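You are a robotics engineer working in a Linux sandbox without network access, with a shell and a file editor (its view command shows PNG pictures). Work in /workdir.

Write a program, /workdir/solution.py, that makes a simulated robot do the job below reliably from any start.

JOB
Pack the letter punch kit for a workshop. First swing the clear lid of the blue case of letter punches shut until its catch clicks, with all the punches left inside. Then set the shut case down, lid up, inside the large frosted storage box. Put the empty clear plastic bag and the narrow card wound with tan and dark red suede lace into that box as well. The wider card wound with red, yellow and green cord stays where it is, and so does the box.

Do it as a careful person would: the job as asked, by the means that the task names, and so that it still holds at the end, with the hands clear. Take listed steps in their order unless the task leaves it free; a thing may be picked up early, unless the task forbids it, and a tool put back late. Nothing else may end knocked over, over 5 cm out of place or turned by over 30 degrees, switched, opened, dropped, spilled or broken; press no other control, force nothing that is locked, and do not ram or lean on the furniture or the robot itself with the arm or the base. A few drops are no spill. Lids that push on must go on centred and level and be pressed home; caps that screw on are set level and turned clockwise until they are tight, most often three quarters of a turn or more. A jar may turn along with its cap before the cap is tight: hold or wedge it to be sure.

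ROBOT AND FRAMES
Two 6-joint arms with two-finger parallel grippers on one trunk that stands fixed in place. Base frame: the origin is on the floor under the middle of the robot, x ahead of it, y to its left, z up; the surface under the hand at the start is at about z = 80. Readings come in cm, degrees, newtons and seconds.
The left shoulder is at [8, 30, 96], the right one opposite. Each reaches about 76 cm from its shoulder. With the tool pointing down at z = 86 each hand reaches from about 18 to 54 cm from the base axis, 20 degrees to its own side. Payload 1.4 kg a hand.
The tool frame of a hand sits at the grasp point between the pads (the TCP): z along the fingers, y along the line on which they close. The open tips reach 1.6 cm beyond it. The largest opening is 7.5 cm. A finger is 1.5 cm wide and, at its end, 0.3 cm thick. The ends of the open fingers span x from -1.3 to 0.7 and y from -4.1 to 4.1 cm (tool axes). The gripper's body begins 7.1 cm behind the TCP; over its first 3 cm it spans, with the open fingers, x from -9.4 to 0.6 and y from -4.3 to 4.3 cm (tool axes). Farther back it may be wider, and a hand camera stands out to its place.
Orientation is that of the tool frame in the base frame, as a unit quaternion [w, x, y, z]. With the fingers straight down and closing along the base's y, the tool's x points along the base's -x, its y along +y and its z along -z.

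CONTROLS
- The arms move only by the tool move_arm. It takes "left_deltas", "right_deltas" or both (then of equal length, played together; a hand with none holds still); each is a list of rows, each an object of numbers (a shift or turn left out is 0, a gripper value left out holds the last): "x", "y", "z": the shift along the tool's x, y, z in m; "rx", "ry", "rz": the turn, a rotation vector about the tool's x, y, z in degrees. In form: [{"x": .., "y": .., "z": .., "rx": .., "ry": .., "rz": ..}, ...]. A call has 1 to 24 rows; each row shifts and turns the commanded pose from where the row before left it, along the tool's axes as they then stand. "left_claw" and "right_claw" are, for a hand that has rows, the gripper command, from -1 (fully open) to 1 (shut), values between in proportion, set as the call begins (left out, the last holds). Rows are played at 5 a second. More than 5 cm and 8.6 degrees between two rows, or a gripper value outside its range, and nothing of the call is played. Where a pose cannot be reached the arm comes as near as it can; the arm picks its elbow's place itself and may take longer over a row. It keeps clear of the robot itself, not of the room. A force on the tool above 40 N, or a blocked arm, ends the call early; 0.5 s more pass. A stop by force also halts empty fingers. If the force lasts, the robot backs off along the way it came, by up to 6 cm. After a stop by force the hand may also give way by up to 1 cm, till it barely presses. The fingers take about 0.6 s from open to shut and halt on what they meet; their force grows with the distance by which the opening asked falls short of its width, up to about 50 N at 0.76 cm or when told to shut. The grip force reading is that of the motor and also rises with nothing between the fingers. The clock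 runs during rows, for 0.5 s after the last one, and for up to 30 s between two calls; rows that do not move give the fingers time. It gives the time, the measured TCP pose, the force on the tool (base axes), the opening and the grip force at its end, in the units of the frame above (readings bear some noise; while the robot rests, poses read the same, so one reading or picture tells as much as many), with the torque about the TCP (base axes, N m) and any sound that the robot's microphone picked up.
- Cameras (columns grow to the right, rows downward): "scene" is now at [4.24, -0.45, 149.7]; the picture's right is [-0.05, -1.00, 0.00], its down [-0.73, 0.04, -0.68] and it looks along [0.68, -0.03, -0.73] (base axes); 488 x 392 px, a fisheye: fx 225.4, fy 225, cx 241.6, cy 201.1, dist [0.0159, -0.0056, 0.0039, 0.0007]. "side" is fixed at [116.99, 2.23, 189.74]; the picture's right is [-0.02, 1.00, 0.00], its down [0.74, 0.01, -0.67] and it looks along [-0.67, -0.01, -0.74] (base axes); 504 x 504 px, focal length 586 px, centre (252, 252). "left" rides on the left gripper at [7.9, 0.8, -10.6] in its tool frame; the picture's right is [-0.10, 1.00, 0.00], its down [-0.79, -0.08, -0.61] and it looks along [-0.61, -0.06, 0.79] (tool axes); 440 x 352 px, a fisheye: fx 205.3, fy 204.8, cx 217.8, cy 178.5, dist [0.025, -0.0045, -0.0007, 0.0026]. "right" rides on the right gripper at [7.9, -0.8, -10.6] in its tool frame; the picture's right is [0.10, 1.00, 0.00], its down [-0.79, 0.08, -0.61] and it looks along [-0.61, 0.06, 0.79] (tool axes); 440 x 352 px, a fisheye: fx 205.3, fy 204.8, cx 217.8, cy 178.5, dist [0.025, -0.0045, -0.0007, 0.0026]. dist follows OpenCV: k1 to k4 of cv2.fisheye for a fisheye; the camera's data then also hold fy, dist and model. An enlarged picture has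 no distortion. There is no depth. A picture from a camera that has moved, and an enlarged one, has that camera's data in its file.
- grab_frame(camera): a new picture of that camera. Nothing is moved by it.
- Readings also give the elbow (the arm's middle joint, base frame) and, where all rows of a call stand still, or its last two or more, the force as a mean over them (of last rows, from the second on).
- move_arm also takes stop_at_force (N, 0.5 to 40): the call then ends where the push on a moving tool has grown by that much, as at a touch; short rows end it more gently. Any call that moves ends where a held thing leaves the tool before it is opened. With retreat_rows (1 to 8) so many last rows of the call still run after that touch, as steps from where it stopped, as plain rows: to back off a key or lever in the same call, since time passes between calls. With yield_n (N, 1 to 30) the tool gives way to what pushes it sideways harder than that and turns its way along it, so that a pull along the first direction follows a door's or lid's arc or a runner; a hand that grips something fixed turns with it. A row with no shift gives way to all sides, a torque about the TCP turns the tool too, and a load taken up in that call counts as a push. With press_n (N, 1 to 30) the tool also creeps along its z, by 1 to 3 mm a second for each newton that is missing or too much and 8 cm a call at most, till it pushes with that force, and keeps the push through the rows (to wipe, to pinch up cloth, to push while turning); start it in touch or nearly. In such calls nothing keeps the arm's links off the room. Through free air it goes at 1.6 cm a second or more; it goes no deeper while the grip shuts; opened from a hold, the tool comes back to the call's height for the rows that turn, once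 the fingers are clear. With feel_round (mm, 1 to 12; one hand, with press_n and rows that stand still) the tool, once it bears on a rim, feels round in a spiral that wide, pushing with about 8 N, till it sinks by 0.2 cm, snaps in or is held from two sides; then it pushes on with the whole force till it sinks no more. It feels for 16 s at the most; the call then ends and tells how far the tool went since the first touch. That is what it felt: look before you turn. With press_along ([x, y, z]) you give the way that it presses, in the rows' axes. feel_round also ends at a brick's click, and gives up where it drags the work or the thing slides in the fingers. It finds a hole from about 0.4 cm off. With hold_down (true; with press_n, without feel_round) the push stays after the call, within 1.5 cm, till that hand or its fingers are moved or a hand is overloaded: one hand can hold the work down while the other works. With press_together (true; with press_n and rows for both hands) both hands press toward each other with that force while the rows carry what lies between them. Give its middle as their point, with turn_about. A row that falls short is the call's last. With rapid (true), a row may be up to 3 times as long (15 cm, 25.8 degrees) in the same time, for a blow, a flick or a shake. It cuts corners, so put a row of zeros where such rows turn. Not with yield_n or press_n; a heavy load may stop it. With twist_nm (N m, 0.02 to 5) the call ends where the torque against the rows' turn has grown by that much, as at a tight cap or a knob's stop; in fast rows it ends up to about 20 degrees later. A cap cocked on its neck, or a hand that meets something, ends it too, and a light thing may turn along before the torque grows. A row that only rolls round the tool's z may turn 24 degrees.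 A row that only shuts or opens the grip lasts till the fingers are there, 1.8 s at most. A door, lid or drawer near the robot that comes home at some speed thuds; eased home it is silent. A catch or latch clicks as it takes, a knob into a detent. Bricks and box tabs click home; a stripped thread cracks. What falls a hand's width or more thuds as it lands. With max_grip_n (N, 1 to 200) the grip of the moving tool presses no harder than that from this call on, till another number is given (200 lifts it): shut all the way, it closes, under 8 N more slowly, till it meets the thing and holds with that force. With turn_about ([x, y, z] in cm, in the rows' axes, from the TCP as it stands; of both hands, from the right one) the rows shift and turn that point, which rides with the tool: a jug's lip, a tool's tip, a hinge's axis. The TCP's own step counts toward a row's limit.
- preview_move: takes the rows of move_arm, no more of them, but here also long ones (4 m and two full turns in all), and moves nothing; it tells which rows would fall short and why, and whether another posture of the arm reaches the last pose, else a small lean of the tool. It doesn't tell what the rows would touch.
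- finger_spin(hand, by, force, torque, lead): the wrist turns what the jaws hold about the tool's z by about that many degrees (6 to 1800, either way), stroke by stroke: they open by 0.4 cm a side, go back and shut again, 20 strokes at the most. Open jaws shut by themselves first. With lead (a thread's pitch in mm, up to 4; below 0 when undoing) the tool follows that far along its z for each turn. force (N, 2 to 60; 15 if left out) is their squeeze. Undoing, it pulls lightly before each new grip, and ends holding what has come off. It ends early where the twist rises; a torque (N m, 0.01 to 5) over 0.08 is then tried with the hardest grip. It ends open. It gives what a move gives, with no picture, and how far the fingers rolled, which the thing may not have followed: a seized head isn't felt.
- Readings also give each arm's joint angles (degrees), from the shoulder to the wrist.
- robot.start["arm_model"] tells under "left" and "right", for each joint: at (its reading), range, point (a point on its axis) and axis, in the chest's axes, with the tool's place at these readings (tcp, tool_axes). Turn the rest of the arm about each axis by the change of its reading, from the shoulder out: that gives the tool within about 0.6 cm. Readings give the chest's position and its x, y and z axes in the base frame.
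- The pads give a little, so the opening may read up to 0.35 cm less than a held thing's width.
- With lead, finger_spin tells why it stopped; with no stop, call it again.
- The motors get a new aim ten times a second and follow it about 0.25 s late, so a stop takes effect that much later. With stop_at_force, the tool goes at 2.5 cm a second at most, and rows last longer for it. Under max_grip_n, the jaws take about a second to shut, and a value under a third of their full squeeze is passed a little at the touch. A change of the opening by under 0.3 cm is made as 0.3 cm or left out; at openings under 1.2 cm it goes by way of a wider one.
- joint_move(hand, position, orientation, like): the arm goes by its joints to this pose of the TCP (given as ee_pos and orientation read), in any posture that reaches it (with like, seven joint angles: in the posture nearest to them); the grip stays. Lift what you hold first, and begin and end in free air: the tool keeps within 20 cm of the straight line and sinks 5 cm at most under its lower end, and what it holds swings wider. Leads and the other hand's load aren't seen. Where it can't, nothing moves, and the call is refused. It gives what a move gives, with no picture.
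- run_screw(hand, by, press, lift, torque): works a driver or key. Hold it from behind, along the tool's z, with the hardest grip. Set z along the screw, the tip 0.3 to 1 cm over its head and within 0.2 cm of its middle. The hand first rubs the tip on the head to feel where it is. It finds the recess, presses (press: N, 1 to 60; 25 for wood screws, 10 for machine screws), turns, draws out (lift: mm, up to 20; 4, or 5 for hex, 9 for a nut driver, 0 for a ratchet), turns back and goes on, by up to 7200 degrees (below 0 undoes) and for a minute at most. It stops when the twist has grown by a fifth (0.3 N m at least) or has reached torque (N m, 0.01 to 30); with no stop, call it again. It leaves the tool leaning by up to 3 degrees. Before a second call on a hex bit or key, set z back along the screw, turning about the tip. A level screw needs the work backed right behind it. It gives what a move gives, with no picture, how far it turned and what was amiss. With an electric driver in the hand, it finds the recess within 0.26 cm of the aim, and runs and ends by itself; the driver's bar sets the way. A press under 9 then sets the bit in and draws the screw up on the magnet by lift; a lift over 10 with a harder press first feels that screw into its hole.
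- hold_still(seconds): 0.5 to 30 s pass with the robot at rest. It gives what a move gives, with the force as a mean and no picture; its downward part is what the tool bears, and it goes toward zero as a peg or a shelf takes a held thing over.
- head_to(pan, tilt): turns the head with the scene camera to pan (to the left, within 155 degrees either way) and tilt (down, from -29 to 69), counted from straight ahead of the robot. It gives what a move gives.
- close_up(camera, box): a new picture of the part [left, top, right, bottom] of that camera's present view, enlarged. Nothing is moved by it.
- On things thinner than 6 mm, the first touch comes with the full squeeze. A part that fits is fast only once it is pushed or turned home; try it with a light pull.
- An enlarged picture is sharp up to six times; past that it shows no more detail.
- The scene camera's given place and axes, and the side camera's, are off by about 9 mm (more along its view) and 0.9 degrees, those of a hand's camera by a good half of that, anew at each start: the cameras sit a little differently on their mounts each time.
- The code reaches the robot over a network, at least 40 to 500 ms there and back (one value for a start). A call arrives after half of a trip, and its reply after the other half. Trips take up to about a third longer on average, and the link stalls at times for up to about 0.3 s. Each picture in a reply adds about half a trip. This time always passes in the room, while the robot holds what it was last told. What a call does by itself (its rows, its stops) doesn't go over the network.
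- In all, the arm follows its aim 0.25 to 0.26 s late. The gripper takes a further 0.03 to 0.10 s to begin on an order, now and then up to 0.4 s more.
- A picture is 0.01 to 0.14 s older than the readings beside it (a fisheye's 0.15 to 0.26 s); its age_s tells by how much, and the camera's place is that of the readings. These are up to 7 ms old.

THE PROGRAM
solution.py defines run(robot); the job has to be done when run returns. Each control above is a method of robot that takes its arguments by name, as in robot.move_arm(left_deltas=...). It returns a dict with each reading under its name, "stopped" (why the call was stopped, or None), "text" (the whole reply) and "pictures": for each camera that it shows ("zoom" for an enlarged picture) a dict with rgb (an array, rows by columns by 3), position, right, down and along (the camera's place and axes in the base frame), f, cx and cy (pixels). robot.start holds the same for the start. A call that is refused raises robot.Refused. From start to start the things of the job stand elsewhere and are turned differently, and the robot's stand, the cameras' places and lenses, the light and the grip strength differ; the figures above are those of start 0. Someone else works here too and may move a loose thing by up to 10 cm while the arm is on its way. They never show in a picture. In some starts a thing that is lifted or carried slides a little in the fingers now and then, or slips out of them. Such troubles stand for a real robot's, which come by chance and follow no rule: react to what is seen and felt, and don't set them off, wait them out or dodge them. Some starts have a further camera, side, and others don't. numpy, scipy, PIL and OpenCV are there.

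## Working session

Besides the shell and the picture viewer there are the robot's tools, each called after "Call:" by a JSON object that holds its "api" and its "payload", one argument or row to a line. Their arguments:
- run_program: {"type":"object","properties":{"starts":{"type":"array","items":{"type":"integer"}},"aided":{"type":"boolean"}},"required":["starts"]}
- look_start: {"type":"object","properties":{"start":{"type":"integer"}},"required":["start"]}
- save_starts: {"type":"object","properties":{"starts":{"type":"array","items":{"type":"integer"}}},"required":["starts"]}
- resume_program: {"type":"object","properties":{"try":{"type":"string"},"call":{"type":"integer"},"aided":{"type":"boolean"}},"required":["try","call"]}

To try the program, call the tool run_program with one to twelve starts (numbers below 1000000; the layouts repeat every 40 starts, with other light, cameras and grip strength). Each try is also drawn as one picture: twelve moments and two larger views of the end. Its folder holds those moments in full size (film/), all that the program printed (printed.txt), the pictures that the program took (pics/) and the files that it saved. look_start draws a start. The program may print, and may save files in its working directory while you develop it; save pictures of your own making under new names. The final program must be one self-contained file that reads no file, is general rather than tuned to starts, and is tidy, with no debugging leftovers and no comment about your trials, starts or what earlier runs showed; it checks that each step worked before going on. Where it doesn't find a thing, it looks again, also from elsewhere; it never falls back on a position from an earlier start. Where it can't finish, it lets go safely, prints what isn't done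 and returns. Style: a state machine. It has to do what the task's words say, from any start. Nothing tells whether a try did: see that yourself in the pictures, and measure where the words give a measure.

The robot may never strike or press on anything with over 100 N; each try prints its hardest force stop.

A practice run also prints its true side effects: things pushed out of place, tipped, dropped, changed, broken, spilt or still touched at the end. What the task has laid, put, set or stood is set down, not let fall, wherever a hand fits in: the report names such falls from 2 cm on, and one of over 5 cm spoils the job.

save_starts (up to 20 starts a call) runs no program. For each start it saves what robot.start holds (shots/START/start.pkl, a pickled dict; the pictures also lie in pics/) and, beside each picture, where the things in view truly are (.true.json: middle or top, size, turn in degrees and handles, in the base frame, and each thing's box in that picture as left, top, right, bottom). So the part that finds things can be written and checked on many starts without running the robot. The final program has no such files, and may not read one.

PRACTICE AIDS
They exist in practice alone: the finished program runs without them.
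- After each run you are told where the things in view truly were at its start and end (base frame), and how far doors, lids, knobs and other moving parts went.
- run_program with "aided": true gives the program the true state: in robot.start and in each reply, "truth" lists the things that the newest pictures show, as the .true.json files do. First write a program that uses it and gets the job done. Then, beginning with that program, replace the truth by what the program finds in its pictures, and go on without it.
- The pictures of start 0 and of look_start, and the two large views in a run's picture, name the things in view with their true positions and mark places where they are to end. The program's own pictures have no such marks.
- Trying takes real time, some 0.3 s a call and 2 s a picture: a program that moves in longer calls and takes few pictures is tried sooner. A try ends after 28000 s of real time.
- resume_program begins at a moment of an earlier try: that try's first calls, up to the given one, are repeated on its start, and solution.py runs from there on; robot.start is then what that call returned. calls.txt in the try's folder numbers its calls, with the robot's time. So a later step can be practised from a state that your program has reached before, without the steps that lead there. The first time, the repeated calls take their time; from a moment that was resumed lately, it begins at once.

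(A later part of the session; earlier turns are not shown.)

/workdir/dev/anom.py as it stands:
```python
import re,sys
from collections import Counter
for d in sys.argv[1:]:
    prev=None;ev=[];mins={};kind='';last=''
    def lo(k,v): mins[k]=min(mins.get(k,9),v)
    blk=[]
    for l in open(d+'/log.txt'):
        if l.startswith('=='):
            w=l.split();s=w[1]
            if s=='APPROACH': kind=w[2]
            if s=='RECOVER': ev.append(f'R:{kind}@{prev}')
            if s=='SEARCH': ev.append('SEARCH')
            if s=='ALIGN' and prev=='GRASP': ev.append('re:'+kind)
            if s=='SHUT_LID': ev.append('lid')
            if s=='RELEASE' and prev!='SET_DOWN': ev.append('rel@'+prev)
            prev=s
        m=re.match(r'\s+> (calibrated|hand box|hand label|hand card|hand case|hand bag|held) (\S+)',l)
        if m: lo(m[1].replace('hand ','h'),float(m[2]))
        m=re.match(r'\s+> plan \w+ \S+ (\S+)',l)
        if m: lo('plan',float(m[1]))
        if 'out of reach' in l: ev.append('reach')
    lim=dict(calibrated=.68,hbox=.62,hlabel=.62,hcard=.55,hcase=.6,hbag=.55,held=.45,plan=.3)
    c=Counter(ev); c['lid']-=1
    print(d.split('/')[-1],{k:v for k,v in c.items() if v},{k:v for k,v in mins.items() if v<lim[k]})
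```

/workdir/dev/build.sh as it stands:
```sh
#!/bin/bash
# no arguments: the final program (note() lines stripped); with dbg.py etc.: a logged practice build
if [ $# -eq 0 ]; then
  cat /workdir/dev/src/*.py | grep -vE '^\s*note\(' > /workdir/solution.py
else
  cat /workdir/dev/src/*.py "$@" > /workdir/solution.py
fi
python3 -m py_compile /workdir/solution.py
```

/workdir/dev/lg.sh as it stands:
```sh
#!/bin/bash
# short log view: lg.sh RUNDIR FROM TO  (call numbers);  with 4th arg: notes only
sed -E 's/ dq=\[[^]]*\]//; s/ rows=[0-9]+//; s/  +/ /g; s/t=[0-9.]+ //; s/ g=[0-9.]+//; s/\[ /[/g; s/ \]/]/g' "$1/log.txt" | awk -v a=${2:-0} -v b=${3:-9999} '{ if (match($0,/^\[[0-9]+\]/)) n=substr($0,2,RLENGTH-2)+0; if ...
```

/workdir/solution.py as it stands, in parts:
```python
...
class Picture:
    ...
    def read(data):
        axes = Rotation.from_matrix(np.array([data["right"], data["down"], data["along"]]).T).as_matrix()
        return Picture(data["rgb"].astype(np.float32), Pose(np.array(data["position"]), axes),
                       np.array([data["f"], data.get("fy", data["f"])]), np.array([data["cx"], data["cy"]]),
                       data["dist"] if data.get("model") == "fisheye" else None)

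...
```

Call:
{"api": "run_program", "payload": {
  "starts": [174,124,175,176,177,178,179,180,181,182,183,184],
  "aided": true
}}

```text
start 174: the program ran to its end; ended at 570 s after 321 calls; force stops 0; side effects: none; picture: runs/027_start174/film.png
truly, at the start (base frame, cm): punch case lid middle [49.1, 10.0, 85.7], turned to 105.0 degrees (shut 0.0, open 105.0); letter punch case middle [42.3, 10.0, 81.4], turned -90.0 degrees; frosted storage box top [39.9, -19.5, 80.3], turned 119.0 degrees; clear cord bag middle [42.5, 29.0, 81.2]; frosted storage box middle [39.9, -19.5, 85.2], turned 119.0 degrees; suede lace card middle [35.1, 55.6, 81.2], turned 104.0 degrees; letter punch middle [40.5, 17.5, 82.6], turned -90.0 degrees; letter punch middle [42.5, 17.5, 82.6], turned -90.0 degrees; letter punch middle [44.5, 17.5, 82.6], turned -90.0 degrees; letter punch middle [40.5, 16.0, 82.6], turned -90.0 degrees; letter punch middle [42.5, 16.0, 82.6], turned -90.0 degrees; letter punch middle [44.5, 16.0, 82.6], turned -90.0 degrees; letter punch middle [40.5, 14.5, 82.6], turned -90.0 degrees; letter punch middle [42.5, 14.5, 82.6], turned -90.0 degrees; letter punch middle [44.5, 14.5, 82.6], turned -90.0 degrees; letter punch middle [40.5, 13.0, 82.6], turned -90.0 degrees
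truly, at the end (base frame, cm): punch case lid middle [37.3, -14.1, 85.1], turned to -0.0 degrees (shut 0.0, open 105.0); letter punch case middle [37.4, -14.0, 81.8], turned 119.0 degrees; clear cord bag middle [41.8, -28.1, 80.9]; frosted storage box middle [39.9, -19.5, 85.2], turned 119.0 degrees; suede lace card middle [44.0, -27.7, 81.9], turned -152.0 degrees
truly, parts that move: punch case lid turns from 0 (shut) to 105 (open) degrees: 105 at the start, -0 to 105 on the way, -0 at the end; coil winder crank turns from 0 (shut) to 360 (open) degrees: 0 at the start, 0 to 0 on the way, 0 at the end; copper wire reel turns from 0 (shut) to 360 (open) degrees: 0 at the start, 0 to 0 on the way, 0 at the end; spray bottle trigger turns from 0 (shut) to 20 (open) degrees: -0 at the start, -0 to -0 on the way, -0 at the end
The kit is packed.

start 124: the program ran to its end; ended at 664 s after 336 calls; force stops 0; side effects: none; picture: runs/027_start124/film.png
truly, at the start (base frame, cm): punch case lid middle [49.1, 5.0, 85.7], turned to 105.0 degrees (shut 0.0, open 105.0); letter punch case middle [42.3, 5.0, 81.4], turned -90.0 degrees; frosted storage box top [38.6, -25.6, 80.3], turned -72.0 degrees; clear cord bag middle [42.5, 24.0, 81.2]; frosted storage box middle [38.6, -25.6, 85.2], turned -72.0 degrees; suede lace card middle [50.0, 43.0, 81.2], turned 178.0 degrees; letter punch middle [40.5, 12.5, 82.6], turned -90.0 degrees; letter punch middle [42.5, 12.5, 82.6], turned -90.0 degrees; letter punch middle [44.5, 12.5, 82.6], turned -90.0 degrees; letter punch middle [40.5, 11.0, 82.6], turned -90.0 degrees; letter punch middle [42.5, 11.0, 82.6], turned -90.0 degrees; letter punch middle [44.5, 11.0, 82.6], turned -90.0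 degrees; letter punch middle [40.5, 9.5, 82.6], turned -90.0 degrees; letter punch middle [42.5, 9.5, 82.6], turned -90.0 degrees; letter punch middle [44.5, 9.5, 82.6], turned -90.0 degrees; letter punch middle [40.5, 8.0, 82.6], turned -90.0 degrees
truly, at the end (base frame, cm): punch case lid middle [40.4, -31.8, 85.1], turned to -0.0 degrees (shut 0.0, open 105.0); letter punch case middle [40.3, -31.9, 81.8], turned -71.0 degrees; frosted storage box top [38.6, -25.6, 80.3], turned -72.0 degrees; clear cord bag middle [35.2, -16.1, 80.9]; frosted storage box middle [38.6, -25.6, 85.2], turned -72.0 degrees; suede lace card middle [36.8, -16.8, 81.9], turned 14.0 degrees
truly, parts that move: punch case lid turns from 0 (shut) to 105 (open) degrees: 105 at the start, -0 to 105 on the way, -0 at the end; coil winder crank turns from 0 (shut) to 360 (open) degrees: 0 at the start, 0 to 0 on the way, 0 at the end; copper wire reel turns from 0 (shut) to 360 (open) degrees: 0 at the start, 0 to 0 on the way, 0 at the end; spray bottle trigger turns from 0 (shut) to 20 (open) degrees: -0 at the start, -0 to -0 on the way, -0 at the end; ultrasonic cleaner lid turns from 0 (shut) to 98 (open) degrees: -0 at the start, -0 to -0 on the way, -0 at the end; ultrasonic cleaner start key slides from 0 (shut) to 2 (open) mm: -0 at the start, -0 to -0 on the way, -0 at the end
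The kit is packed.

start 175: the program ran to its end; ended at 484 s after 259 calls; force stops 0; side effects: none; picture: runs/027_start175/film.png
truly, at the start (base frame, cm): punch case lid middle [44.1, 0.0, 85.7], turned to 105.0 degrees (shut 0.0, open 105.0); letter punch case middle [37.3, 0.0, 81.4], turned -90.0 degrees; frosted storage box top [37.5, -30.0, 80.3], turned -90.0 degrees; clear cord bag middle [37.5, 19.0, 81.2]; frosted storage box middle [37.5, -30.0, 85.2], turned -90.0 degrees; suede lace card middle [37.6, 36.9, 81.2], turned -47.0 degrees; letter punch middle [39.5, -7.5, 82.6], turned -90.0 degrees; letter punch middle [37.5, -7.5, 82.6], turned -90.0 degrees; letter punch middle [35.5, -7.5, 82.6], turned -90.0 degrees; letter punch middle [39.5, 7.5, 82.6], turned -90.0 degrees; letter punch middle [37.5, 7.5, 82.6], turned -90.0 degrees; letter punch middle [35.5, 7.5, 82.6], turned -90.0 degrees; copper ring middle [57.2, 44.5, 80.7], turned -90.0 degrees; letter punch middle [39.5, -6.0, 82.6], turned -90.0 degrees; letter punch middle [37.5, -6.0, 82.6], turned -90.0 degrees; letter punch middle [35.5, -6.0, 82.6], turned -90.0 degrees
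truly, at the end (base frame, cm): punch case lid middle [37.8, -23.2, 85.1], turned to -0.0 degrees (shut 0.0, open 105.0); letter punch case middle [38.0, -23.2, 81.8], turned 89.0 degrees; frosted storage box top [37.5, -30.0, 80.3], turned -90.0 degrees; clear cord bag middle [37.8, -39.2, 80.8]; frosted storage box middle [37.5, -30.0, 85.2], turned -90.0 degrees; suede lace card middle [37.7, -38.5, 81.8], turned 176.0 degrees; letter punch middle [35.7, -30.7, 83.0], turned 89.0 degrees; letter punch middle [35.7, -29.2, 83.0], turned 90.0 degrees; letter punch middle [37.6, -30.7, 83.0], turned 90.0 degrees; letter punch middle [35.7, -27.7, 83.0], turned 89.0 degrees
truly, parts that move: punch case lid turns from 0 (shut) to 105 (open) degrees: 105 at the start, -0 to 105 on the way, -0 at the end
The kit is packed.

start 176: the program ran to its end; ended at 689 s after 335 calls; force stops 0; side effects: none; picture: runs/027_start176/film.png
truly, at the start (base frame, cm): punch case lid middle [49.1, 5.0, 85.7], turned to 105.0 degrees (shut 0.0, open 105.0); letter punch case middle [42.3, 5.0, 81.4], turned -90.0 degrees; frosted storage box top [38.0, -22.7, 80.3], turned 92.0 degrees; clear cord bag middle [42.5, 24.0, 81.2]; frosted storage box middle [38.0, -22.7, 85.2], turned 92.0 degrees; suede lace card middle [50.4, 46.6, 81.2], turned -74.0 degrees; letter punch middle [40.5, 12.5, 82.6], turned -90.0 degrees; letter punch middle [42.5, 12.5, 82.6], turned -90.0 degrees; letter punch middle [44.5, 12.5, 82.6], turned -90.0 degrees; letter punch middle [40.5, 11.0, 82.6], turned -90.0 degrees; letter punch middle [42.5, 11.0, 82.6], turned -90.0 degrees; letter punch middle [44.5, 11.0, 82.6], turned -90.0 degrees; letter punch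 middle [40.5, 9.5, 82.6], turned -90.0 degrees; letter punch middle [42.5, 9.5, 82.6], turned -90.0 degrees; letter punch middle [44.5, 9.5, 82.6], turned -90.0 degrees; letter punch middle [40.5, 8.0, 82.6], turned -90.0 degrees
truly, at the end (base frame, cm): punch case lid middle [39.9, -28.7, 85.1], turned to -0.0 degrees (shut 0.0, open 105.0); letter punch case middle [39.8, -28.7, 81.8], turned -88.0 degrees; frosted storage box top [38.0, -22.7, 80.3], turned 92.0 degrees; clear cord bag middle [39.2, -14.3, 81.0]; frosted storage box middle [38.0, -22.7, 85.2], turned 92.0 degrees; suede lace card middle [36.0, -13.9, 81.8], turned -6.0 degrees; letter punch middle [38.1, -36.3, 83.0], turned -89.0 degrees
truly, parts that move: punch case lid turns from 0 (shut) to 105 (open) degrees: 105 at the start, -0 to 105 on the way, -0 at the end; coil winder crank turns from 0 (shut) to 360 (open) degrees: 0 at the start, 0 to 0 on the way, 0 at the end; copper wire reel turns from 0 (shut) to 360 (open) degrees: 0 at the start, 0 to 0 on the way, 0 at the end; spray bottle trigger turns from 0 (shut) to 20 (open) degrees: -0 at the start, -0 to -0 on the way, -0 at the end; ultrasonic cleaner lid turns from 0 (shut) to 98 (open) degrees: -0 at the start, -0 to -0 on the way, -0 at the end
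The kit is packed.

start 177: the program ran to its end; ended at 630 s after 299 calls; force stops 0; side effects: none; picture: runs/027_start177/film.png
truly, at the start (base frame, cm): punch case lid middle [54.1, 0.0, 85.7], turned to 105.0 degrees (shut 0.0, open 105.0); letter punch case middle [47.3, 0.0, 81.4], turned -90.0 degrees; frosted storage box top [44.9, -30.1, 80.3], turned -90.0 degrees; clear cord bag middle [47.5, 19.0, 81.2]; frosted storage box middle [44.9, -30.1, 85.2], turned -90.0 degrees; suede lace card middle [39.2, 44.2, 81.2], turned 96.0 degrees; letter punch middle [45.5, -7.5, 82.6], turned -90.0 degrees; letter punch middle [45.5, 7.5, 82.6], turned -90.0 degrees; letter punch middle [47.5, -7.5, 82.6], turned -90.0 degrees; letter punch middle [47.5, 7.5, 82.6], turned -90.0 degrees; letter punch middle [49.5, -7.5, 82.6], turned -90.0 degrees; letter punch middle [45.5, -6.0, 82.6], turned -90.0 degrees; letter punch middle [49.5, 7.5, 82.6], turned -90.0 degrees; letter punch middle [45.5, 6.0, 82.6], turned -90.0 degrees; letter punch middle [47.5, -6.0, 82.6], turned -90.0 degrees; letter punch middle [47.5, 6.0, 82.6], turned -90.0 degrees
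truly, at the end (base frame, cm): punch case lid middle [44.6, -23.8, 85.1], turned to -0.0 degrees (shut 0.0, open 105.0); letter punch case middle [44.5, -23.8, 81.8], turned -91.0 degrees; frosted storage box top [44.9, -30.1, 80.3], turned -90.0 degrees; clear cord bag middle [45.6, -38.9, 80.7]; frosted storage box middle [44.9, -30.1, 85.2], turned -90.0 degrees; suede lace card middle [44.9, -38.8, 81.8], turned 177.0 degrees
truly, parts that move: punch case lid turns from 0 (shut) to 105 (open) degrees: 105 at the start, -0 to 105 on the way, -0 at the end; coil winder crank turns from 0 (shut) to 360 (open) degrees: 0 at the start, 0 to 0 on the way, 0 at the end; copper wire reel turns from 0 (shut) to 360 (open) degrees: 0 at the start, 0 to 0 on the way, 0 at the end; spray bottle trigger turns from 0 (shut) to 20 (open) degrees: -0 at the start, -0 to -0 on the way, -0 at the end
The kit is packed.

start 178: the program ran to its end; ended at 433 s after 224 calls; force stops 0; side effects: none; picture: runs/027_start178/film.png
truly, at the start (base frame, cm): punch case lid middle [44.1, 0.0, 85.7], turned to 105.0 degrees (shut 0.0, open 105.0); letter punch case middle [37.3, 0.0, 81.4], turned -90.0 degrees; frosted storage box top [39.9, -30.1, 80.3], turned -90.0 degrees; clear cord bag middle [37.5, 19.0, 81.2]; frosted storage box middle [39.9, -30.1, 85.2], turned -90.0 degrees; suede lace card middle [46.3, 36.8, 81.2], turned 76.0 degrees; letter punch middle [39.5, 7.5, 82.6], turned -90.0 degrees; letter punch middle [39.5, -7.5, 82.6], turned -90.0 degrees; letter punch middle [37.5, 7.5, 82.6], turned -90.0 degrees; letter punch middle [37.5, -7.5, 82.6], turned -90.0 degrees; letter punch middle [35.5, 7.5, 82.6], turned -90.0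 degrees; letter punch middle [35.5, -7.5, 82.6], turned -90.0 degrees; letter punch middle [39.5, 6.0, 82.6], turned -90.0 degrees; letter punch middle [39.5, -6.0, 82.6], turned -90.0 degrees; letter punch middle [37.5, 6.0, 82.6], turned -90.0 degrees; letter punch middle [37.5, -6.0, 82.6], turned -90.0 degrees
truly, at the end (base frame, cm): punch case lid middle [40.6, -23.4, 85.1], turned to -0.0 degrees (shut 0.0, open 105.0); letter punch case middle [40.7, -23.3, 81.8], turned 89.0 degrees; frosted storage box top [39.9, -30.1, 80.3], turned -90.0 degrees; clear cord bag middle [39.6, -39.6, 80.8]; frosted storage box middle [39.9, -30.1, 85.2], turned -90.0 degrees; suede lace card middle [40.6, -39.5, 82.0], turned 175.0 degrees
truly, parts that move: punch case lid turns from 0 (shut) to 105 (open) degrees: 105 at the start, -0 to 105 on the way, -0 at the end; spray bottle trigger turns from 0 (shut) to 20 (open) degrees: -0 at the start, -0 to -0 on the way, -0 at the end; ultrasonic cleaner lid turns from 0 (shut) to 98 (open) degrees: -0 at the start, -0 to -0 on the way, -0 at the end
The kit is packed.

start 179: the program ran to its end; ended at 637 s after 318 calls; force stops 0; side effects: none; picture: runs/027_start179/film.png
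truly, at the start (base frame, cm): punch case lid middle [49.1, 5.0, 85.7], turned to 105.0 degrees (shut 0.0, open 105.0); letter punch case middle [42.3, 5.0, 81.4], turned -90.0 degrees; frosted storage box top [39.5, -32.8, 80.3], turned -106.0 degrees; clear cord bag middle [42.5, 24.0, 81.2]; frosted storage box middle [39.5, -32.8, 85.2], turned -106.0 degrees; suede lace card middle [40.9, 52.4, 81.2], turned -171.0 degrees; letter punch middle [40.5, 12.5, 82.6], turned -90.0 degrees; letter punch middle [42.5, 12.5, 82.6], turned -90.0 degrees; letter punch middle [44.5, 12.5, 82.6], turned -90.0 degrees; letter punch middle [40.5, 11.0, 82.6], turned -90.0 degrees; letter punch middle [42.5, 11.0, 82.6], turned -90.0 degrees; letter punch middle [44.5, 11.0, 82.6], turned -90.0 degrees; letter punch middle [40.5, 9.5, 82.6], turned -90.0 degrees; letter punch middle [42.5, 9.5, 82.6], turned -90.0 degrees; letter punch middle [44.5, 9.5, 82.6], turned -90.0 degrees; letter punch middle [40.5, 8.0, 82.6], turned -90.0 degrees
truly, at the end (base frame, cm): punch case lid middle [41.3, -27.2, 85.1], turned to -0.0 degrees (shut 0.0, open 105.0); letter punch case middle [41.1, -27.2, 81.8], turned -106.0 degrees; frosted storage box top [39.5, -32.8, 80.3], turned -106.0 degrees; clear cord bag middle [40.4, -43.2, 81.2]; frosted storage box middle [39.5, -32.8, 85.2], turned -106.0 degrees; suede lace card middle [37.1, -42.2, 81.7], turned -17.0 degrees; letter punch middle [37.3, -33.9, 83.0], turned -106.0 degrees; letter punch middle [37.7, -32.5, 83.0], turned -107.0 degrees; letter punch middle [39.2, -34.5, 83.0], turned -106.0 degrees; letter punch middle [38.1, -31.0, 83.0], turned -106.0 degrees; letter punch middle [39.6, -33.1, 83.0], turned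 -106.0 degrees; letter punch middle [41.2, -35.1, 83.0], turned -107.0 degrees; letter punch middle [38.6, -29.5, 83.0], turned -106.0 degrees; letter punch middle [40.0, -31.6, 83.0], turned -107.0 degrees; letter punch middle [41.5, -33.6, 83.0], turned -107.0 degrees
truly, parts that move: punch case lid turns from 0 (shut) to 105 (open) degrees: 105 at the start, -0 to 105 on the way, -0 at the end; coil winder crank turns from 0 (shut) to 360 (open) degrees: 0 at the start, 0 to 0 on the way, 0 at the end; copper wire reel turns from 0 (shut) to 360 (open) degrees: 0 at the start, 0 to 0 on the way, 0 at the end; spray bottle trigger turns from 0 (shut) to 20 (open) degrees: -0 at the start, -0 to -0 on the way, -0 at the end; ultrasonic cleaner start key slides from 0 (shut) to 2 (open) mm: -0 at the start, -0 to -0 on the way, -0 at the end
The kit is packed.

start 180: the program ran to its end; ended at 415 s after 218 calls; force stops 0; side effects: none; picture: runs/027_start180/film.png
truly, at the start (base frame, cm): punch case lid middle [54.1, -10.0, 85.7], turned to 105.0 degrees (shut 0.0, open 105.0); letter punch case middle [47.3, -10.0, 81.4], turned -90.0 degrees; frosted storage box top [45.4, -47.5, 80.3], turned 74.0 degrees; clear cord bag middle [47.5, 9.0, 81.2]; frosted storage box middle [45.4, -47.5, 85.2], turned 74.0 degrees; suede lace card middle [40.9, 33.6, 81.2], turned -180.0 degrees; letter punch middle [45.5, -17.5, 82.6], turned -90.0 degrees; letter punch middle [45.5, -16.0, 82.6], turned -90.0 degrees; letter punch middle [47.5, -17.5, 82.6], turned -90.0 degrees; letter punch middle [45.5, -14.5, 82.6], turned -90.0 degrees; letter punch middle [47.5, -16.0, 82.6], turned -90.0 degrees; letter punch middle [49.5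, -17.5, 82.6], turned -90.0 degrees; letter punch middle [45.5, -13.0, 82.6], turned -90.0 degrees; letter punch middle [47.5, -14.5, 82.6], turned -90.0 degrees; letter punch middle [49.5, -16.0, 82.6], turned -90.0 degrees; letter punch middle [45.5, -11.5, 82.6], turned -90.0 degrees
truly, at the end (base frame, cm): punch case lid middle [47.3, -41.6, 85.1], turned to -0.0 degrees (shut 0.0, open 105.0); letter punch case middle [47.1, -41.6, 81.8], turned -107.0 degrees; frosted storage box top [45.4, -47.5, 80.3], turned 74.0 degrees; clear cord bag middle [42.0, -56.3, 81.4]; frosted storage box middle [45.4, -47.5, 85.2], turned 74.0 degrees; suede lace card middle [42.9, -57.4, 83.5], turned 158.0 degrees; letter punch middle [43.2, -48.3, 83.0], turned -107.0 degrees; letter punch middle [43.7, -46.8, 83.0], turned -107.0 degrees; letter punch middle [44.1, -45.4, 83.0], turned -107.0 degrees; letter punch middle [45.2, -48.8, 83.0], turned -107.0 degrees; letter punch middle [44.5, -43.9, 83.0], turned -107.0 degrees
truly, parts that move: punch case lid turns from 0 (shut) to 105 (open) degrees: 105 at the start, -0 to 105 on the way, -0 at the end; coil winder crank turns from 0 (shut) to 360 (open) degrees: 0 at the start, 0 to 0 on the way, 0 at the end; copper wire reel turns from 0 (shut) to 360 (open) degrees: 0 at the start, 0 to 0 on the way, 0 at the end; spray bottle trigger turns from 0 (shut) to 20 (open) degrees: -0 at the start, -0 to -0 on the way, -0 at the end
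The kit is packed.

start 181: the program ran to its end; ended at 550 s after 255 calls; force stops 0; side effects: none; picture: runs/027_start181/film.png
truly, at the start (base frame, cm): punch case lid middle [54.1, 5.0, 85.7], turned to 105.0 degrees (shut 0.0, open 105.0); letter punch case middle [47.3, 5.0, 81.4], turned -90.0 degrees; frosted storage box top [49.3, -28.9, 80.3], turned -101.0 degrees; clear cord bag middle [47.5, 24.0, 81.2]; frosted storage box middle [49.3, -28.9, 85.2], turned -101.0 degrees; suede lace card middle [42.5, 35.2, 81.2], turned -88.0 degrees; letter punch middle [45.5, 12.5, 82.6], turned -90.0 degrees; letter punch middle [47.5, 12.5, 82.6], turned -90.0 degrees; letter punch middle [45.5, 11.0, 82.6], turned -90.0 degrees; letter punch middle [49.5, 12.5, 82.6], turned -90.0 degrees; letter punch middle [47.5, 11.0, 82.6], turned -90.0 degrees; letter punch middle [45.5, 9.5, 82.6], turned -90.0 degrees; letter punch middle [49.5, 11.0, 82.6], turned -90.0 degrees; letter punch middle [47.5, 9.5, 82.6], turned -90.0 degrees; letter punch middle [49.5, 9.5, 82.6], turned -90.0 degrees; letter punch middle [45.5, 8.0, 82.6], turned -90.0 degrees
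truly, at the end (base frame, cm): punch case lid middle [51.7, -23.3, 85.1], turned to -0.0 degrees (shut 0.0, open 105.0); letter punch case middle [51.5, -23.3, 81.8], turned -104.0 degrees; frosted storage box top [49.3, -28.9, 80.3], turned -101.0 degrees; clear cord bag middle [45.4, -36.9, 81.4]; frosted storage box middle [49.3, -28.9, 85.2], turned -101.0 degrees; suede lace card middle [47.0, -38.8, 83.1], turned 168.0 degrees
truly, parts that move: punch case lid turns from 0 (shut) to 105 (open) degrees: 105 at the start, -0 to 105 on the way, -0 at the end; coil winder crank turns from 0 (shut) to 360 (open) degrees: 0 at the start, 0 to 0 on the way, 0 at the end
The kit is packed.

start 182: the program ran to its end; ended at 660 s after 343 calls; force stops 0; side effects: none; picture: runs/027_start182/film.png
truly, at the start (base frame, cm): punch case lid middle [49.1, -15.0, 85.7], turned to 105.0 degrees (shut 0.0, open 105.0); letter punch case middle [42.3, -15.0, 81.4], turned -90.0 degrees; frosted storage box top [39.5, -51.9, 80.3], turned 102.0 degrees; clear cord bag middle [42.5, 4.0, 81.2]; frosted storage box middle [39.5, -51.9, 85.2], turned 102.0 degrees; suede lace card middle [47.3, 22.2, 81.2], turned -61.0 degrees; letter punch middle [42.5, -22.5, 82.6], turned -90.0 degrees; letter punch middle [44.5, -22.5, 82.6], turned -90.0 degrees; letter punch middle [40.5, -13.5, 82.6], turned -90.0 degrees; letter punch middle [40.5, -12.0, 82.6], turned -90.0 degrees; letter punch middle [42.5, -12.0, 82.6], turned -90.0 degrees; letter punch middle [44.5, -13.5, 82.6], turned -90.0 degrees; letter punch middle [40.5, -10.5, 82.6], turned -90.0 degrees; letter punch middle [44.5, -12.0, 82.6], turned -90.0 degrees; letter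 punch middle [42.5, -10.5, 82.6], turned -90.0 degrees; copper ring middle [62.2, 29.5, 80.7], turned -90.0 degrees
truly, at the end (base frame, cm): punch case lid middle [41.8, -58.4, 85.1], turned to -0.0 degrees (shut 0.0, open 105.0); letter punch case middle [41.9, -58.4, 81.8], turned 102.0 degrees; frosted storage box top [39.5, -51.9, 80.3], turned 102.0 degrees; clear cord bag middle [35.3, -44.2, 81.1]; frosted storage box middle [39.5, -51.9, 85.2], turned 102.0 degrees; suede lace card middle [38.0, -42.8, 81.8], turned -175.0 degrees; letter punch middle [38.2, -51.4, 83.0], turned 102.0 degrees; letter punch middle [38.5, -52.9, 83.0], turned 102.0 degrees; letter punch middle [38.8, -54.4, 83.0], turned 102.0 degrees; letter punch middle [39.1, -55.9, 83.0], turned 102.0 degrees; letter punch middle [39.5, -57.3, 83.0], turned 102.0 degrees; letter punch middle [39.7, -58.9, 83.0], turned 102.0 degrees; letter punch middle [40.1, -51.0, 83.0], turned 102.0 degrees; letter punch middle [40.5, -52.5, 83.0], turned 102.0 degrees; letter punch middle [40.1, -60.4, 83.0], turned 102.0 degrees; letter punch middle [40.8, -54.0, 83.0], turned 102.0 degrees
truly, parts that move: punch case lid turns from 0 (shut) to 105 (open) degrees: 105 at the start, -0 to 105 on the way, -0 at the end; coil winder crank turns from 0 (shut) to 360 (open) degrees: 0 at the start, 0 to 0 on the way, 0 at the end; copper wire reel turns from 0 (shut) to 360 (open) degrees: 0 at the start, 0 to 0 on the way, 0 at the end; spray bottle trigger turns from 0 (shut) to 20 (open) degrees: -0 at the start, -0 to -0 on the way, -0 at the end
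The kit is packed.

start 183: the program ran to its end; ended at 706 s after 335 calls; force stops 0; side effects: none; picture: runs/027_start183/film.png
truly, at the start (base frame, cm): punch case lid middle [49.1, 10.0, 85.7], turned to 105.0 degrees (shut 0.0, open 105.0); letter punch case middle [42.3, 10.0, 81.4], turned -90.0 degrees; frosted storage box top [37.2, -17.5, 80.3], turned 94.0 degrees; clear cord bag middle [42.5, 29.0, 81.2]; frosted storage box middle [37.2, -17.5, 85.2], turned 94.0 degrees; suede lace card middle [46.8, 52.7, 81.2], turned 156.0 degrees; letter punch middle [40.5, 17.5, 82.6], turned -90.0 degrees; letter punch middle [42.5, 17.5, 82.6], turned -90.0 degrees; letter punch middle [44.5, 17.5, 82.6], turned -90.0 degrees; letter punch middle [40.5, 16.0, 82.6], turned -90.0 degrees; letter punch middle [42.5, 16.0, 82.6], turned -90.0 degrees; letter punch middle [44.5, 16.0, 82.6], turned -90.0 degrees; letter punch middle [40.5, 14.5, 82.6], turned -90.0 degrees; letter punch middle [42.5, 14.5, 82.6], turned -90.0 degrees; letter punch middle [44.5, 14.5, 82.6], turned -90.0 degrees; letter punch middle [40.5, 13.0, 82.6], turned -90.0 degrees
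truly, at the end (base frame, cm): punch case lid middle [37.5, -10.9, 85.1], turned to -0.0 degrees (shut 0.0, open 105.0); letter punch case middle [37.6, -10.9, 81.8], turned 94.0 degrees; frosted storage box top [37.2, -17.5, 80.3], turned 94.0 degrees; clear cord bag middle [34.5, -26.6, 81.0]; frosted storage box middle [37.2, -17.5, 85.2], turned 94.0 degrees; suede lace card middle [37.9, -26.3, 81.8], turned 176.0 degrees
truly, parts that move: punch case lid turns from 0 (shut) to 105 (open) degrees: 105 at the start, -0 to 105 on the way, -0 at the end; coil winder crank turns from 0 (shut) to 360 (open) degrees: 0 at the start, 0 to 0 on the way, 0 at the end; copper wire reel turns from 0 (shut) to 360 (open) degrees: 0 at the start, 0 to 0 on the way, 0 at the end; spray bottle trigger turns from 0 (shut) to 20 (open) degrees: -0 at the start, -0 to -0 on the way, -0 at the end; ultrasonic cleaner lid turns from 0 (shut) to 98 (open) degrees: -0 at the start, -0 to -0 on the way, -0 at the end
The kit is packed.

start 184: the program ran to its end; ended at 497 s after 270 calls; force stops 0; side effects: none; picture: runs/027_start184/film.png
truly, at the start (base frame, cm): punch case lid middle [49.1, 5.0, 85.7], turned to 105.0 degrees (shut 0.0, open 105.0); letter punch case middle [42.3, 5.0, 81.4], turned -90.0 degrees; frosted storage box top [39.0, -28.8, 80.3], turned 71.0 degrees; clear cord bag middle [42.5, 24.0, 81.2]; frosted storage box middle [39.0, -28.8, 85.2], turned 71.0 degrees; suede lace card middle [45.8, 43.9, 81.2], turned -146.0 degrees; letter punch middle [40.5, 12.5, 82.6], turned -90.0 degrees; letter punch middle [42.5, 12.5, 82.6], turned -90.0 degrees; letter punch middle [44.5, 12.5, 82.6], turned -90.0 degrees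; letter punch middle [40.5, 11.0, 82.6], turned -90.0 degrees; letter punch middle [42.5, 11.0, 82.6], turned -90.0 degrees; letter punch middle [44.5, 11.0, 82.6], turned -90.0 degrees; letter punch middle [40.5, 9.5, 82.6], turned -90.0 degrees; letter punch middle [42.5, 9.5, 82.6], turned -90.0 degrees; letter punch middle [44.5, 9.5, 82.6], turned -90.0 degrees; letter punch middle [40.5, 8.0, 82.6], turned -90.0 degrees
truly, at the end (base frame, cm): punch case lid middle [41.5, -22.9, 85.1], turned to -0.0 degrees (shut 0.0, open 105.0); letter punch case middle [41.3, -22.9, 81.8], turned -109.0 degrees; frosted storage box top [39.0, -28.8, 80.3], turned 71.0 degrees; clear cord bag middle [38.6, -37.8, 80.8]; frosted storage box middle [39.0, -28.8, 85.2], turned 71.0 degrees; suede lace card middle [36.7, -37.5, 81.7], turned 158.0 degrees; letter punch middle [37.2, -29.4, 83.0], turned -109.0 degrees; letter punch middle [39.1, -30.1, 83.0], turned -109.0 degrees; letter punch middle [37.7, -28.0, 83.0], turned -109.0 degrees
truly, parts that move: punch case lid turns from 0 (shut) to 105 (open) degrees: 105 at the start, -0 to 105 on the way, -0 at the end; coil winder crank turns from 0 (shut) to 360 (open) degrees: 0 at the start, 0 to 0 on the way, 0 at the end; spray bottle trigger turns from 0 (shut) to 20 (open) degrees: -0 at the start, -0 to -0 on the way, -0 at the end; ultrasonic cleaner start key slides from 0 (shut) to 2 (open) mm: -0 at the start, -0 to -0 on the way, -0 at the end; copper wire reel turns from 0 (shut) to 360 (open) degrees: 0 at the start, 0 to 0 on the way, 0 at the end
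The kit is packed.
```

```bash
cd /workdir; python3 dev/anom.py runs/027_*; for d in runs/027_*; do grep -h "> held" $d/log.txt | sed 's/<//' | awk -v d=${d#runs/} '{ if ($6<-0.6 || $6>0.6) print d, $0}'; done | cut -c1-100; W=150 dev/lg.sh runs/027_start180 196 230 | grep -v "> box\|> case\|> bag"; W=150 dev/lg.sh runs/027_start181 236 260 | grep -v "> box\|> case\|> bag"
```

```text
027_start124 {'re:case': 2} {}
027_start174 {'re:case': 1} {}
027_start175 {'R:case@LIFT': 1} {}
027_start176 {'R:card@LIFT': 1} {}
027_start177 {'re:case': 1, 'R:case@LIFT': 1, 'R:card@CARRY': 1} {'hcase': 0.57}
027_start178 {} {'hbox': 0.61}
027_start179 {'re:case': 1, 'R:case@LIFT': 1} {'hlabel': 0.61}
027_start180 {} {}
027_start181 {} {'held': 0.4, 'hbag': 0.5}
027_start182 {'R:case@LIFT': 1, 'R:card@LIFT': 1} {}
027_start183 {'reach': 1, 'R:bag@LIFT': 1} {'held': 0.42}
027_start184 {'re:case': 1} {}
027_start182    > held 0.78 0.10 0.23 -4.10 y-1.3 t[ 1.3 -0.8]> 
[196] right p=[42.48, 0.49, 81.93] lag=[0.6 -0.36 0.61] [0.9 -0.3 -0.1] w=7.48 
[197] right p=[42.53, 0.45, 81.83] lag=[0.65 -0.4 0.51] [0.7 -0.5 -0.4] w=5.98 
 > grasped [0. -1.79 1.8]
== LIFT
[198] right p=[42.1, 0.19, 97.07] lag=[0.22 -0.66 -0.43] [-0.2 0.5 -0.1] w=5.98 
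[199] right p=[42.16, 0.27, 97.87] lag=[0.28 -0.58 -0.06] [0.1 -0. -0.1] w=5.98 
== CARRY
[200] right p=[51.94, -26.87, 98.17] lag=[0.13 -0.24 0.24] [0.2 -0.3 0.2] w=5.98 
[201] right p=[43.58, -54.95, 98.18] lag=[0.04 -0.32 0.25] [0.2 -0.2 -0.] w=5.98 
[202] pic scene [295, 122, 436, 242] TRUTH CARD [[42.7, -57.8, 97.5], 160.0, 2]
== SET_DOWN
[203] right p=[43.61, -55.14, 86.41] lag=[0.07 -0.51 0.5] [-0.3 -0.5 -0.1] w=5.96 
[204] right p=[43.33, -54.77, 84.81] lag=[-0.13 -0.65 0.4] [-0.1 -0.2 -0.4] w=5.96 
[205] right p=[43.54, -54.7, 84.07] lag=[-0.04 -0.67 0.5] [-0.1 -0.4 -0.5] w=5.96 
[206] right p=[43.69, -54.66, 83.72] lag=[0.11 -0.67 0.59] [-0.2 -0.6 -0.5] w=5.96 
[207] right p=[43.62, -54.67, 83.08] lag=[0.04 -0.68 0.65] [-0.2 -0.7 -0.4] w=5.96 
[208] right p=[43.66, -54.65, 82.92] lag=[0.08 -0.66 1.19] [-0.3 -0.8 -0.4] w=5.96 
 > set down [0.12 -0.02 0.51]
== RELEASE
[209] right p=[43.66, -54.63, 82.97] lag=[0.08 -0.64 0.35] [-0.4 -0.7 -0.4] w=5.96 
[210] right p=[43.62, -54.72, 83.0] lag=[0.04 -0.73 0.38] [-0.4 -0.7 -0.4] w=7.15 
[211] right p=[43.32, -54.49, 85.48] lag=[-0.26 -0.5 -1.04] [0.6 0.8 -0.4] w=7.15 
== SURVEY
[212] right p=[43.52, -54.51, 95.48] lag=[-0.06 -0.52 -0.52] [0.3 0.4 -0.4] w=7.15 
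[213] right p=[28.49, -43.65, 98.56] lag=[0.14 -0.67 -0.15] [-0.5 0.2 -0.3] w=7.15 
[214] right p=[4.17, -54.21, 98.83] lag=[0.26 -0.3 -0.17] [-0.2 0.1 0.1] w=7.15 
[215] pic scene TRUTH BAG [[42.0, -56.3, 81.4], 85.0] CARD [[42.9, -57.4, 83.5], 158.0, 28]
 > card 0.48 <44.58 -58.95 80.30 y146.5>
 > film 0.09 <44.46 -53.27 80.30 y0.0>
== DECIDE
[236] right p=[42.85, 0.81, 97.81] lag=[0.01 0.05 -0.18] [-0.1 0.7 -0.] w=5.98 
== CARRY
[237] right p=[47.54, -36.38, 97.55] lag=[-0.11 0.18 -0.44] [0.7 0.7 0.2] w=5.98 
[238] pic scene [236, 119, 396, 242] TRUTH CARD [[46.7, -39.0, 96.8], 164.0, 6]
== SET_DOWN
[239] right p=[47.73, -36.45, 87.14] lag=[0.08 0.11 0.72] [0.5 -1.4 -0.] w=5.98 
[240] right p=[47.62, -36.33, 84.94] lag=[0.05 0.34 0.68] [1. -0.9 0.1] w=5.98 
[241] right p=[47.74, -36.48, 84.01] lag=[0.15 0.33 0.63] [1. -1. 0.] w=5.98 
[242] right p=[47.71, -36.41, 83.75] lag=[0.17 0.44 0.73] [1.2 -1. 0.] w=5.98 
[243] right p=[47.8, -36.41, 83.2] lag=[0.26 0.44 0.88] [1.2 -1.1 0.2] w=5.98 
[244] right p=[47.86, -36.39, 82.68] lag=[0.32 0.46 1.06] [1.2 -1.4 0.1] w=5.98 
[245] right p=[47.89, -36.4, 82.63] lag=[0.35 0.45 1.71] [1.1 -1.4 0.2] w=5.98 
 > set down [0.24 0.16 0.15]
== RELEASE
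[246] right p=[47.79, -36.46, 82.74] lag=[0.25 0.39 0.41] [1.2 -1.2 -0.] w=5.98 
[247] right p=[47.75, -36.46, 82.73] lag=[0.21 0.39 0.4] [1.2 -1. 0.] w=7.16 
[248] right p=[47.18, -36.36, 85.56] lag=[-0.36 0.49 -0.67] [1.3 0.8 0.1] w=7.16 
== SURVEY
[249] right p=[47.41, -36.73, 95.36] lag=[-0.13 0.12 -0.64] [0.8 1. -0.1] w=7.16 
[250] right p=[30.68, -33.84, 98.84] lag=[0.01 0.08 0.05] [0.2 0.2 -0.5] w=7.16 
[251] right p=[3.65, -53.62, 98.9] lag=[-0.26 0.29 -0.1] [0.3 -0.3 -0.] w=7.16 
[252] pic scene TRUTH BAG [[45.4, -36.9, 81.4], 85.9] CARD [[47.0, -38.8, 83.1], 168.0, 19]
 > card 0.51 <47.24 -38.44 80.30 y176.2>
 > film 0.11 <46.13 -31.98 80.30 y0.0>
== DECIDE
```

View /workdir/runs/027_start180/film.png

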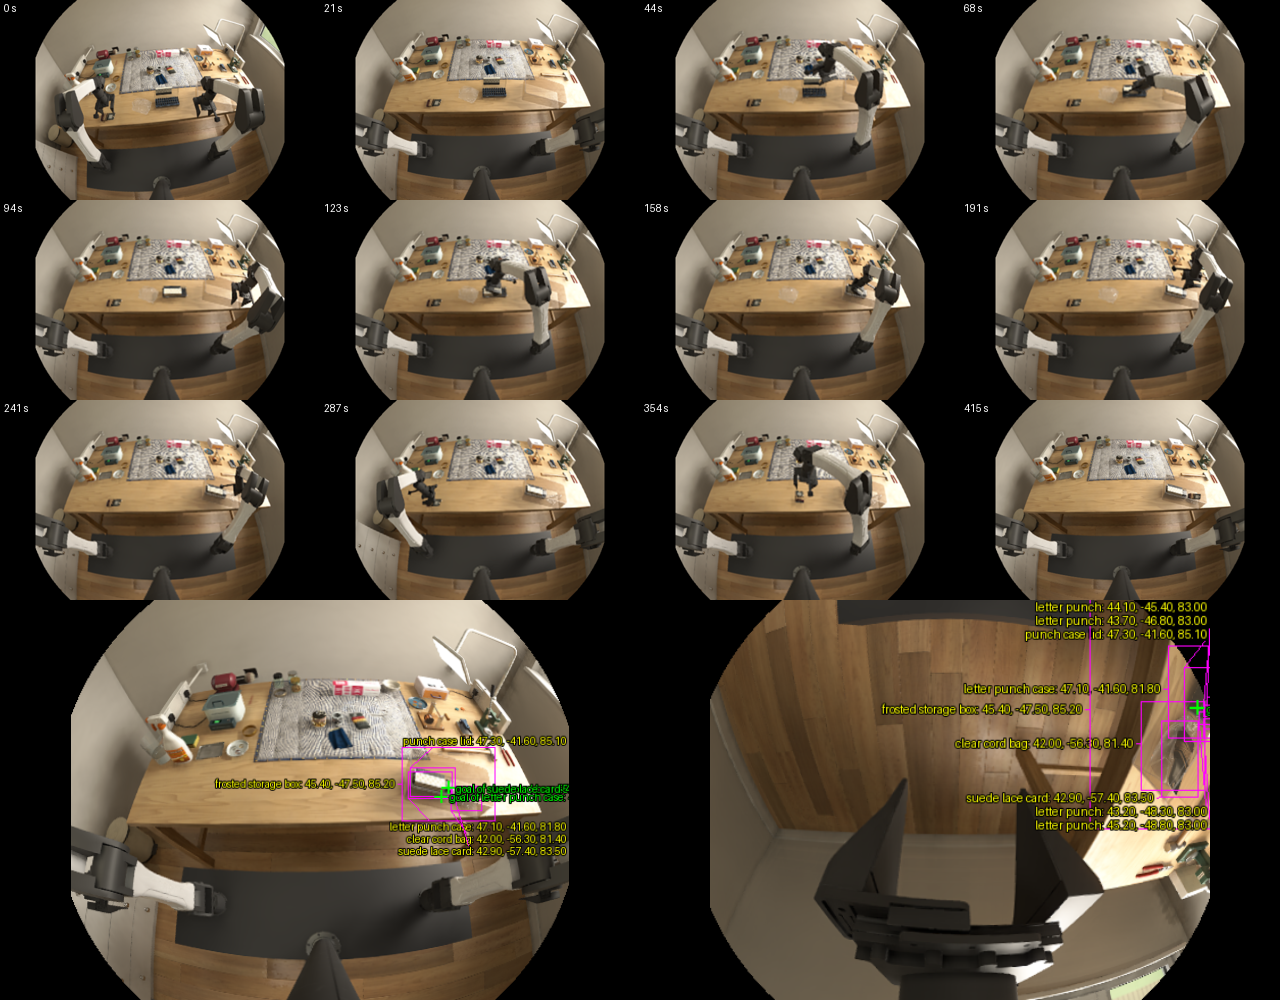

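```bash
cd /workdir; grep -n "held 0.78" runs/027_start182/log.txt; n=$(grep -B1 "held 0.78" runs/027_start182/log.txt | head -1 | sed -E 's/^\[([0-9]+)\].*/\1/'); W=150 dev/lg.sh runs/027_start182 $((n-5)) $((n+28)) | grep -v "> box\|> case\|> bag\|> card"; grep -h -B1 "held 0.4" runs/027_start18[13]/log.txt | cut -c1-160; grep -h "APPROACH case" runs/027_start18[13]/log.txt
```

```text
167:   > held 0.78 <0.10 0.23 -4.10 y-1.3 t[ 1.3 -0.8]> 
[112] right p=[41.76, -13.8, 83.46] lag=[0.63 -0.2 0.81] [0.5 -0.8 -0.4] w=7.49 
[113] right p=[41.75, -13.78, 82.73] lag=[0.65 -0.16 0.86] [0.6 -0.9 -0.4] w=7.49 
[114] right p=[41.7, -13.76, 82.72] lag=[0.6 -0.14 0.85] [0.5 -0.8 -0.4] w=7.1 
 > grasped [-0.14 0.25 2.64]
== LIFT
[115] right p=[41.12, -14.23, 98.28] lag=[0.02 -0.61 -1.72] [-1.1 2.6 -0.4] w=7.1 
[117] pic right [101, 93, 344, 251] TRUTH LID [[40.8, -14.7, 96.1], 0.1] CASE [[40.6, -14.7, 92.8], -93.0, 1]
 > held 0.78 <0.10 0.23 -4.10 y-1.3 t[1.3 -0.8]> 
== CARRY
[118] right p=[41.73, -14.16, 98.93] lag=[-0.01 -0.46 -1.07] [-0.7 1.9 -0.6] w=7.1 
[120] pic right [138, 54, 315, 215] TRUTH LID [[41.3, -14.5, 96.7], 0.1] CASE [[41.1, -14.6, 93.5], -92.0, 1]
 > held 0.81 <0.01 0.03 -0.00 y0.1 t[0.1 -0.3]> 
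== SET_DOWN
[121] right p=[41.65, -14.16, 91.28] lag=[-0.11 -0.44 -1.05] [-0.8 1.8 -0.4] w=7.1 
[122] right p=[41.64, -13.94, 89.0] lag=[-0.23 -0.67 -1.38] [-1. 2.4 -0.7] w=7.1 
[124] pic right [138, 55, 314, 215] TRUTH LID [[41.3, -14.5, 86.8], 0.1] CASE [[41.1, -14.6, 83.5], -92.0, 1]
 > held 0.79 <0.01 0.01 -0.01 y0.1 t[0. -0.1]> 
[125] right p=[41.69, -13.88, 88.52] lag=[-0.25 -0.74 -1.18] [-0.9 2.3 -0.8] w=7.1 
[126] right p=[41.84, -13.76, 88.38] lag=[-0.14 -0.71 -0.87] [-0.9 2. -0.8] w=7.1 
[127] right p=[41.76, -13.75, 87.89] lag=[-0.22 -0.7 -0.66] [-0.7 2. -0.8] w=7.1 
[128] right p=[41.72, -13.76, 87.24] lag=[-0.26 -0.71 -0.61] [-0.7 1.8 -0.7] w=7.1 
[129] right p=[41.75, -13.73, 86.92] lag=[-0.23 -0.68 -0.23] [-0.8 1.8 -0.7] w=7.1 
[130] right p=[41.75, -13.72, 86.88] lag=[-0.23 -0.67 0.43] [-0.8 1.8 -0.7] w=7.1 
[131] right p=[41.71, -13.71, 86.81] lag=[-0.27 -0.66 1.06] [-0.7 1.7 -0.7] w=7.1 
 > set down [-0.05 0.01 -0.03]
== RELEASE
[132] right p=[41.75, -13.7, 86.92] lag=[-0.23 -0.65 0.41] [-0.7 1.7 -0.7] w=7.1 
[133] right p=[41.91, -13.6, 86.77] lag=[-0.07 -0.55 0.26] [-0.4 1.1 -0.9] w=7.49 
[134] right p=[42.2, -13.52, 92.49] lag=[0.22 -0.47 -0.47] [-0.2 0.6 -0.8] w=7.49 
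== SURVEY
[135] right p=[42.28, -13.53, 95.54] lag=[0.3 -0.48 -0.46] [-0.1 0.5 -0.8] w=7.49 
[136] right p=[30.15, -30.37, 98.99] lag=[0.24 -0.16 -0.01] [0.5 -0.1 -0.2] w=7.49 
[137] right p=[3.95, -53.93, 99.05] lag=[0.03 -0.02 0.05] [-0.2 0. -0.2] w=7.49 
[138] pic scene TRUTH LID [[41.5, -14.3, 84.7], -0.0] CASE [[41.3, -14.3, 81.4], -92.0, 0]
== DECIDE
== PLAN
 > plan case 1.56 1.56
[142] right p=[3.93, -53.91, 99.03] lag=[-0.02 0.02 -0.02] [0.2 -0. -0.1] w=7.49 
== SIGHT_BOX
[143] right p=[38.52, -44.91, 97.17] lag=[-0.15 0.23 0.17] [0.9 -0.3 0.2] w=7.49 
 > hand box 0.85 <39.29 -51.80 79.97 y12.8>
== APPROACH case right src [42.2 -14.8 80.] -1 tgt [41.8 -59.2 80.3] -168 box tilt 20
[83] pic right [100, 143, 338, 238] TRUTH LID [[50.2, -25.4, 87.2], 0.1] CASE [[50.1, -25.4, 83.9], -103.0, 1]
   > held 0.40 <-0.00 -1.25 -0.03 y-2.0 t[-0.3  0.4]> edge
--
[131] pic right [70, 84, 364, 237] TRUTH LID [[42.3, 7.2, 100.1], 0.1] CASE [[42.5, 7.0, 96.8], 16.0, 2]
   > held 0.42 <-0.20 -0.49 0.15 y-1.6 t[-3.1  0.9]> edge
== APPROACH case right src [47.7  5.6 80. ] -1 tgt [ 50.3 -21.8  80.3] -12 box tilt 40
== APPROACH case left src [42.  10.5 80. ] 0 tgt [43.  9. 80.] 105 table tilt 15
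== APPROACH case right src [43.1  9.1 80. ] 106 tgt [ 36.2 -10.7  80.3] -176 box tilt 30
```

```bash
cd /workdir/dev; ./build.sh; awk 'length>120' ../solution.py; wc -l ../solution.py; python3 -m pyflakes ../solution.py 2>&1 | head; grep -n "note\b\|truth\|open(\|pickle\|TODO\|start [0-9]" ../solution.py; cat > unused.py <<'E'
import ast,re,collections
src=open('/workdir/solution.py').read(); t=ast.parse(src)
names=collections.Counter(re.findall(r'[A-Za-z_]\w*',src))
for n in ast.walk(t):
    if isinstance(n,(ast.FunctionDef,ast.ClassDef)) and names[n.name]<2 and names[n.name.upper()]<1: print('def',n.name)
    if isinstance(n,ast.FunctionDef):
        st={x.id for x in ast.walk(n) if isinstance(x,ast.Name) and isinstance(x.ctx,ast.Store)}|{a.arg for a in n.args.args}
        ld={x.id for x in ast.walk(n) if isinstance(x,ast.Name) and isinstance(x.ctx,ast.Load)}
        u=st-ld-{'_','self'}
        if u: print(n.name,u)
    if isinstance(n,ast.Attribute) and isinstance(n.ctx,ast.Store) and names[n.attr]<2: print('attr',n.attr)
for n in t.body:
    if isinstance(n,ast.Assign):
        for x in ast.walk(n):
            if isinstance(x,ast.Name) and isinstance(x.ctx,ast.Store) and names[x.id]<2: print('const',x.id)
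E
python3 unused.py; grep -n "#" ../solution.py | grep -v "# ----" | cut -c1-140
```

```text
1610 ../solution.py
python3.13: No module named pyflakes
def wrap
def __call__
def __matmul__
__init__ {'swing', 'hand', 'roll'}
bag {'camera'}
17:# All lengths are in cm and all angles in degrees, in the base frame unless said otherwise.
544:PALENESS = np.float32([0.2, 1.0, 0.0])  # the mix of tones in which the wood's grain cancels
547:# The case: x points to its hinge, and the label on its shut lid has a white part and a dark band.
561:# The narrow card: dark red, tan and black lace, then a grey tab with a pale label toward its y.
567:# The outline of the open fingers as a hand camera sees them, in the tool frame.
699:# The box: its origin lies under its middle and y runs along its length. Half sizes are (across, along).
708:# The way of the shut fingertips from behind the open lid to above its front, as (x, z) in the case's frame.
716:    half: tuple        # half width and half length
718:    grip_z: float      # height of the grasp point over its underside
719:    grip_y: tuple      # grasp places along its length, the best first
720:    rolls: tuple       # sideways leans that the grasp may have
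721:    most_tilt: float   # forward lean beyond which the hand's camera sees it badly
722:    look: Look         # what a hand's camera seeks; the clear bag has no pattern
723:    clearances: tuple  # heights of the fingertips over its top at which the aim is corrected
724:    widths: tuple      # openings that show it to be in the fingers
726:    release: float     # opening that lets it go
727:    drop_z: float      # height of the grasp point over the support when it is let go
728:    carry_z: float     # height of the grasp point in transit
729:    sag: float         # how far its weight pulls the hand down
770:    faint_bag: tuple = (0.55, None)  # score and pose of the best patch that is too faint to be trusted at once
795:    grasp: Pose         # the tool's pose in the thing's frame
799:    seen: Pose = None   # the thing as the hand's camera shows it
800:    shift: Pose = None  # from the survey's terms to the arm's, near the target
823:        self.failed = []      # transfers whose way of grasping did not work
824:        self.relayed = set()  # things that have been moved to a better place on the table
1106:        self.doubted = []        # surveyed places at which a hand did not see the thing
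1107:        self.without_bag = None  # a picture of the box before the bag went in
1108:        self.bag_was_near = []   # places on the table where the bag has been seen or put
1284:# Sideways offsets for the attempts to get the open fingers down on both sides of a thing.
1300:        self.released = {}  # where each thing was set down, in the box's frame
1301:        self.packed = {}    # where each thing was then seen, in the box's frame
1396:            del self.packed[CASE]  # it leaves too little room beside it
```

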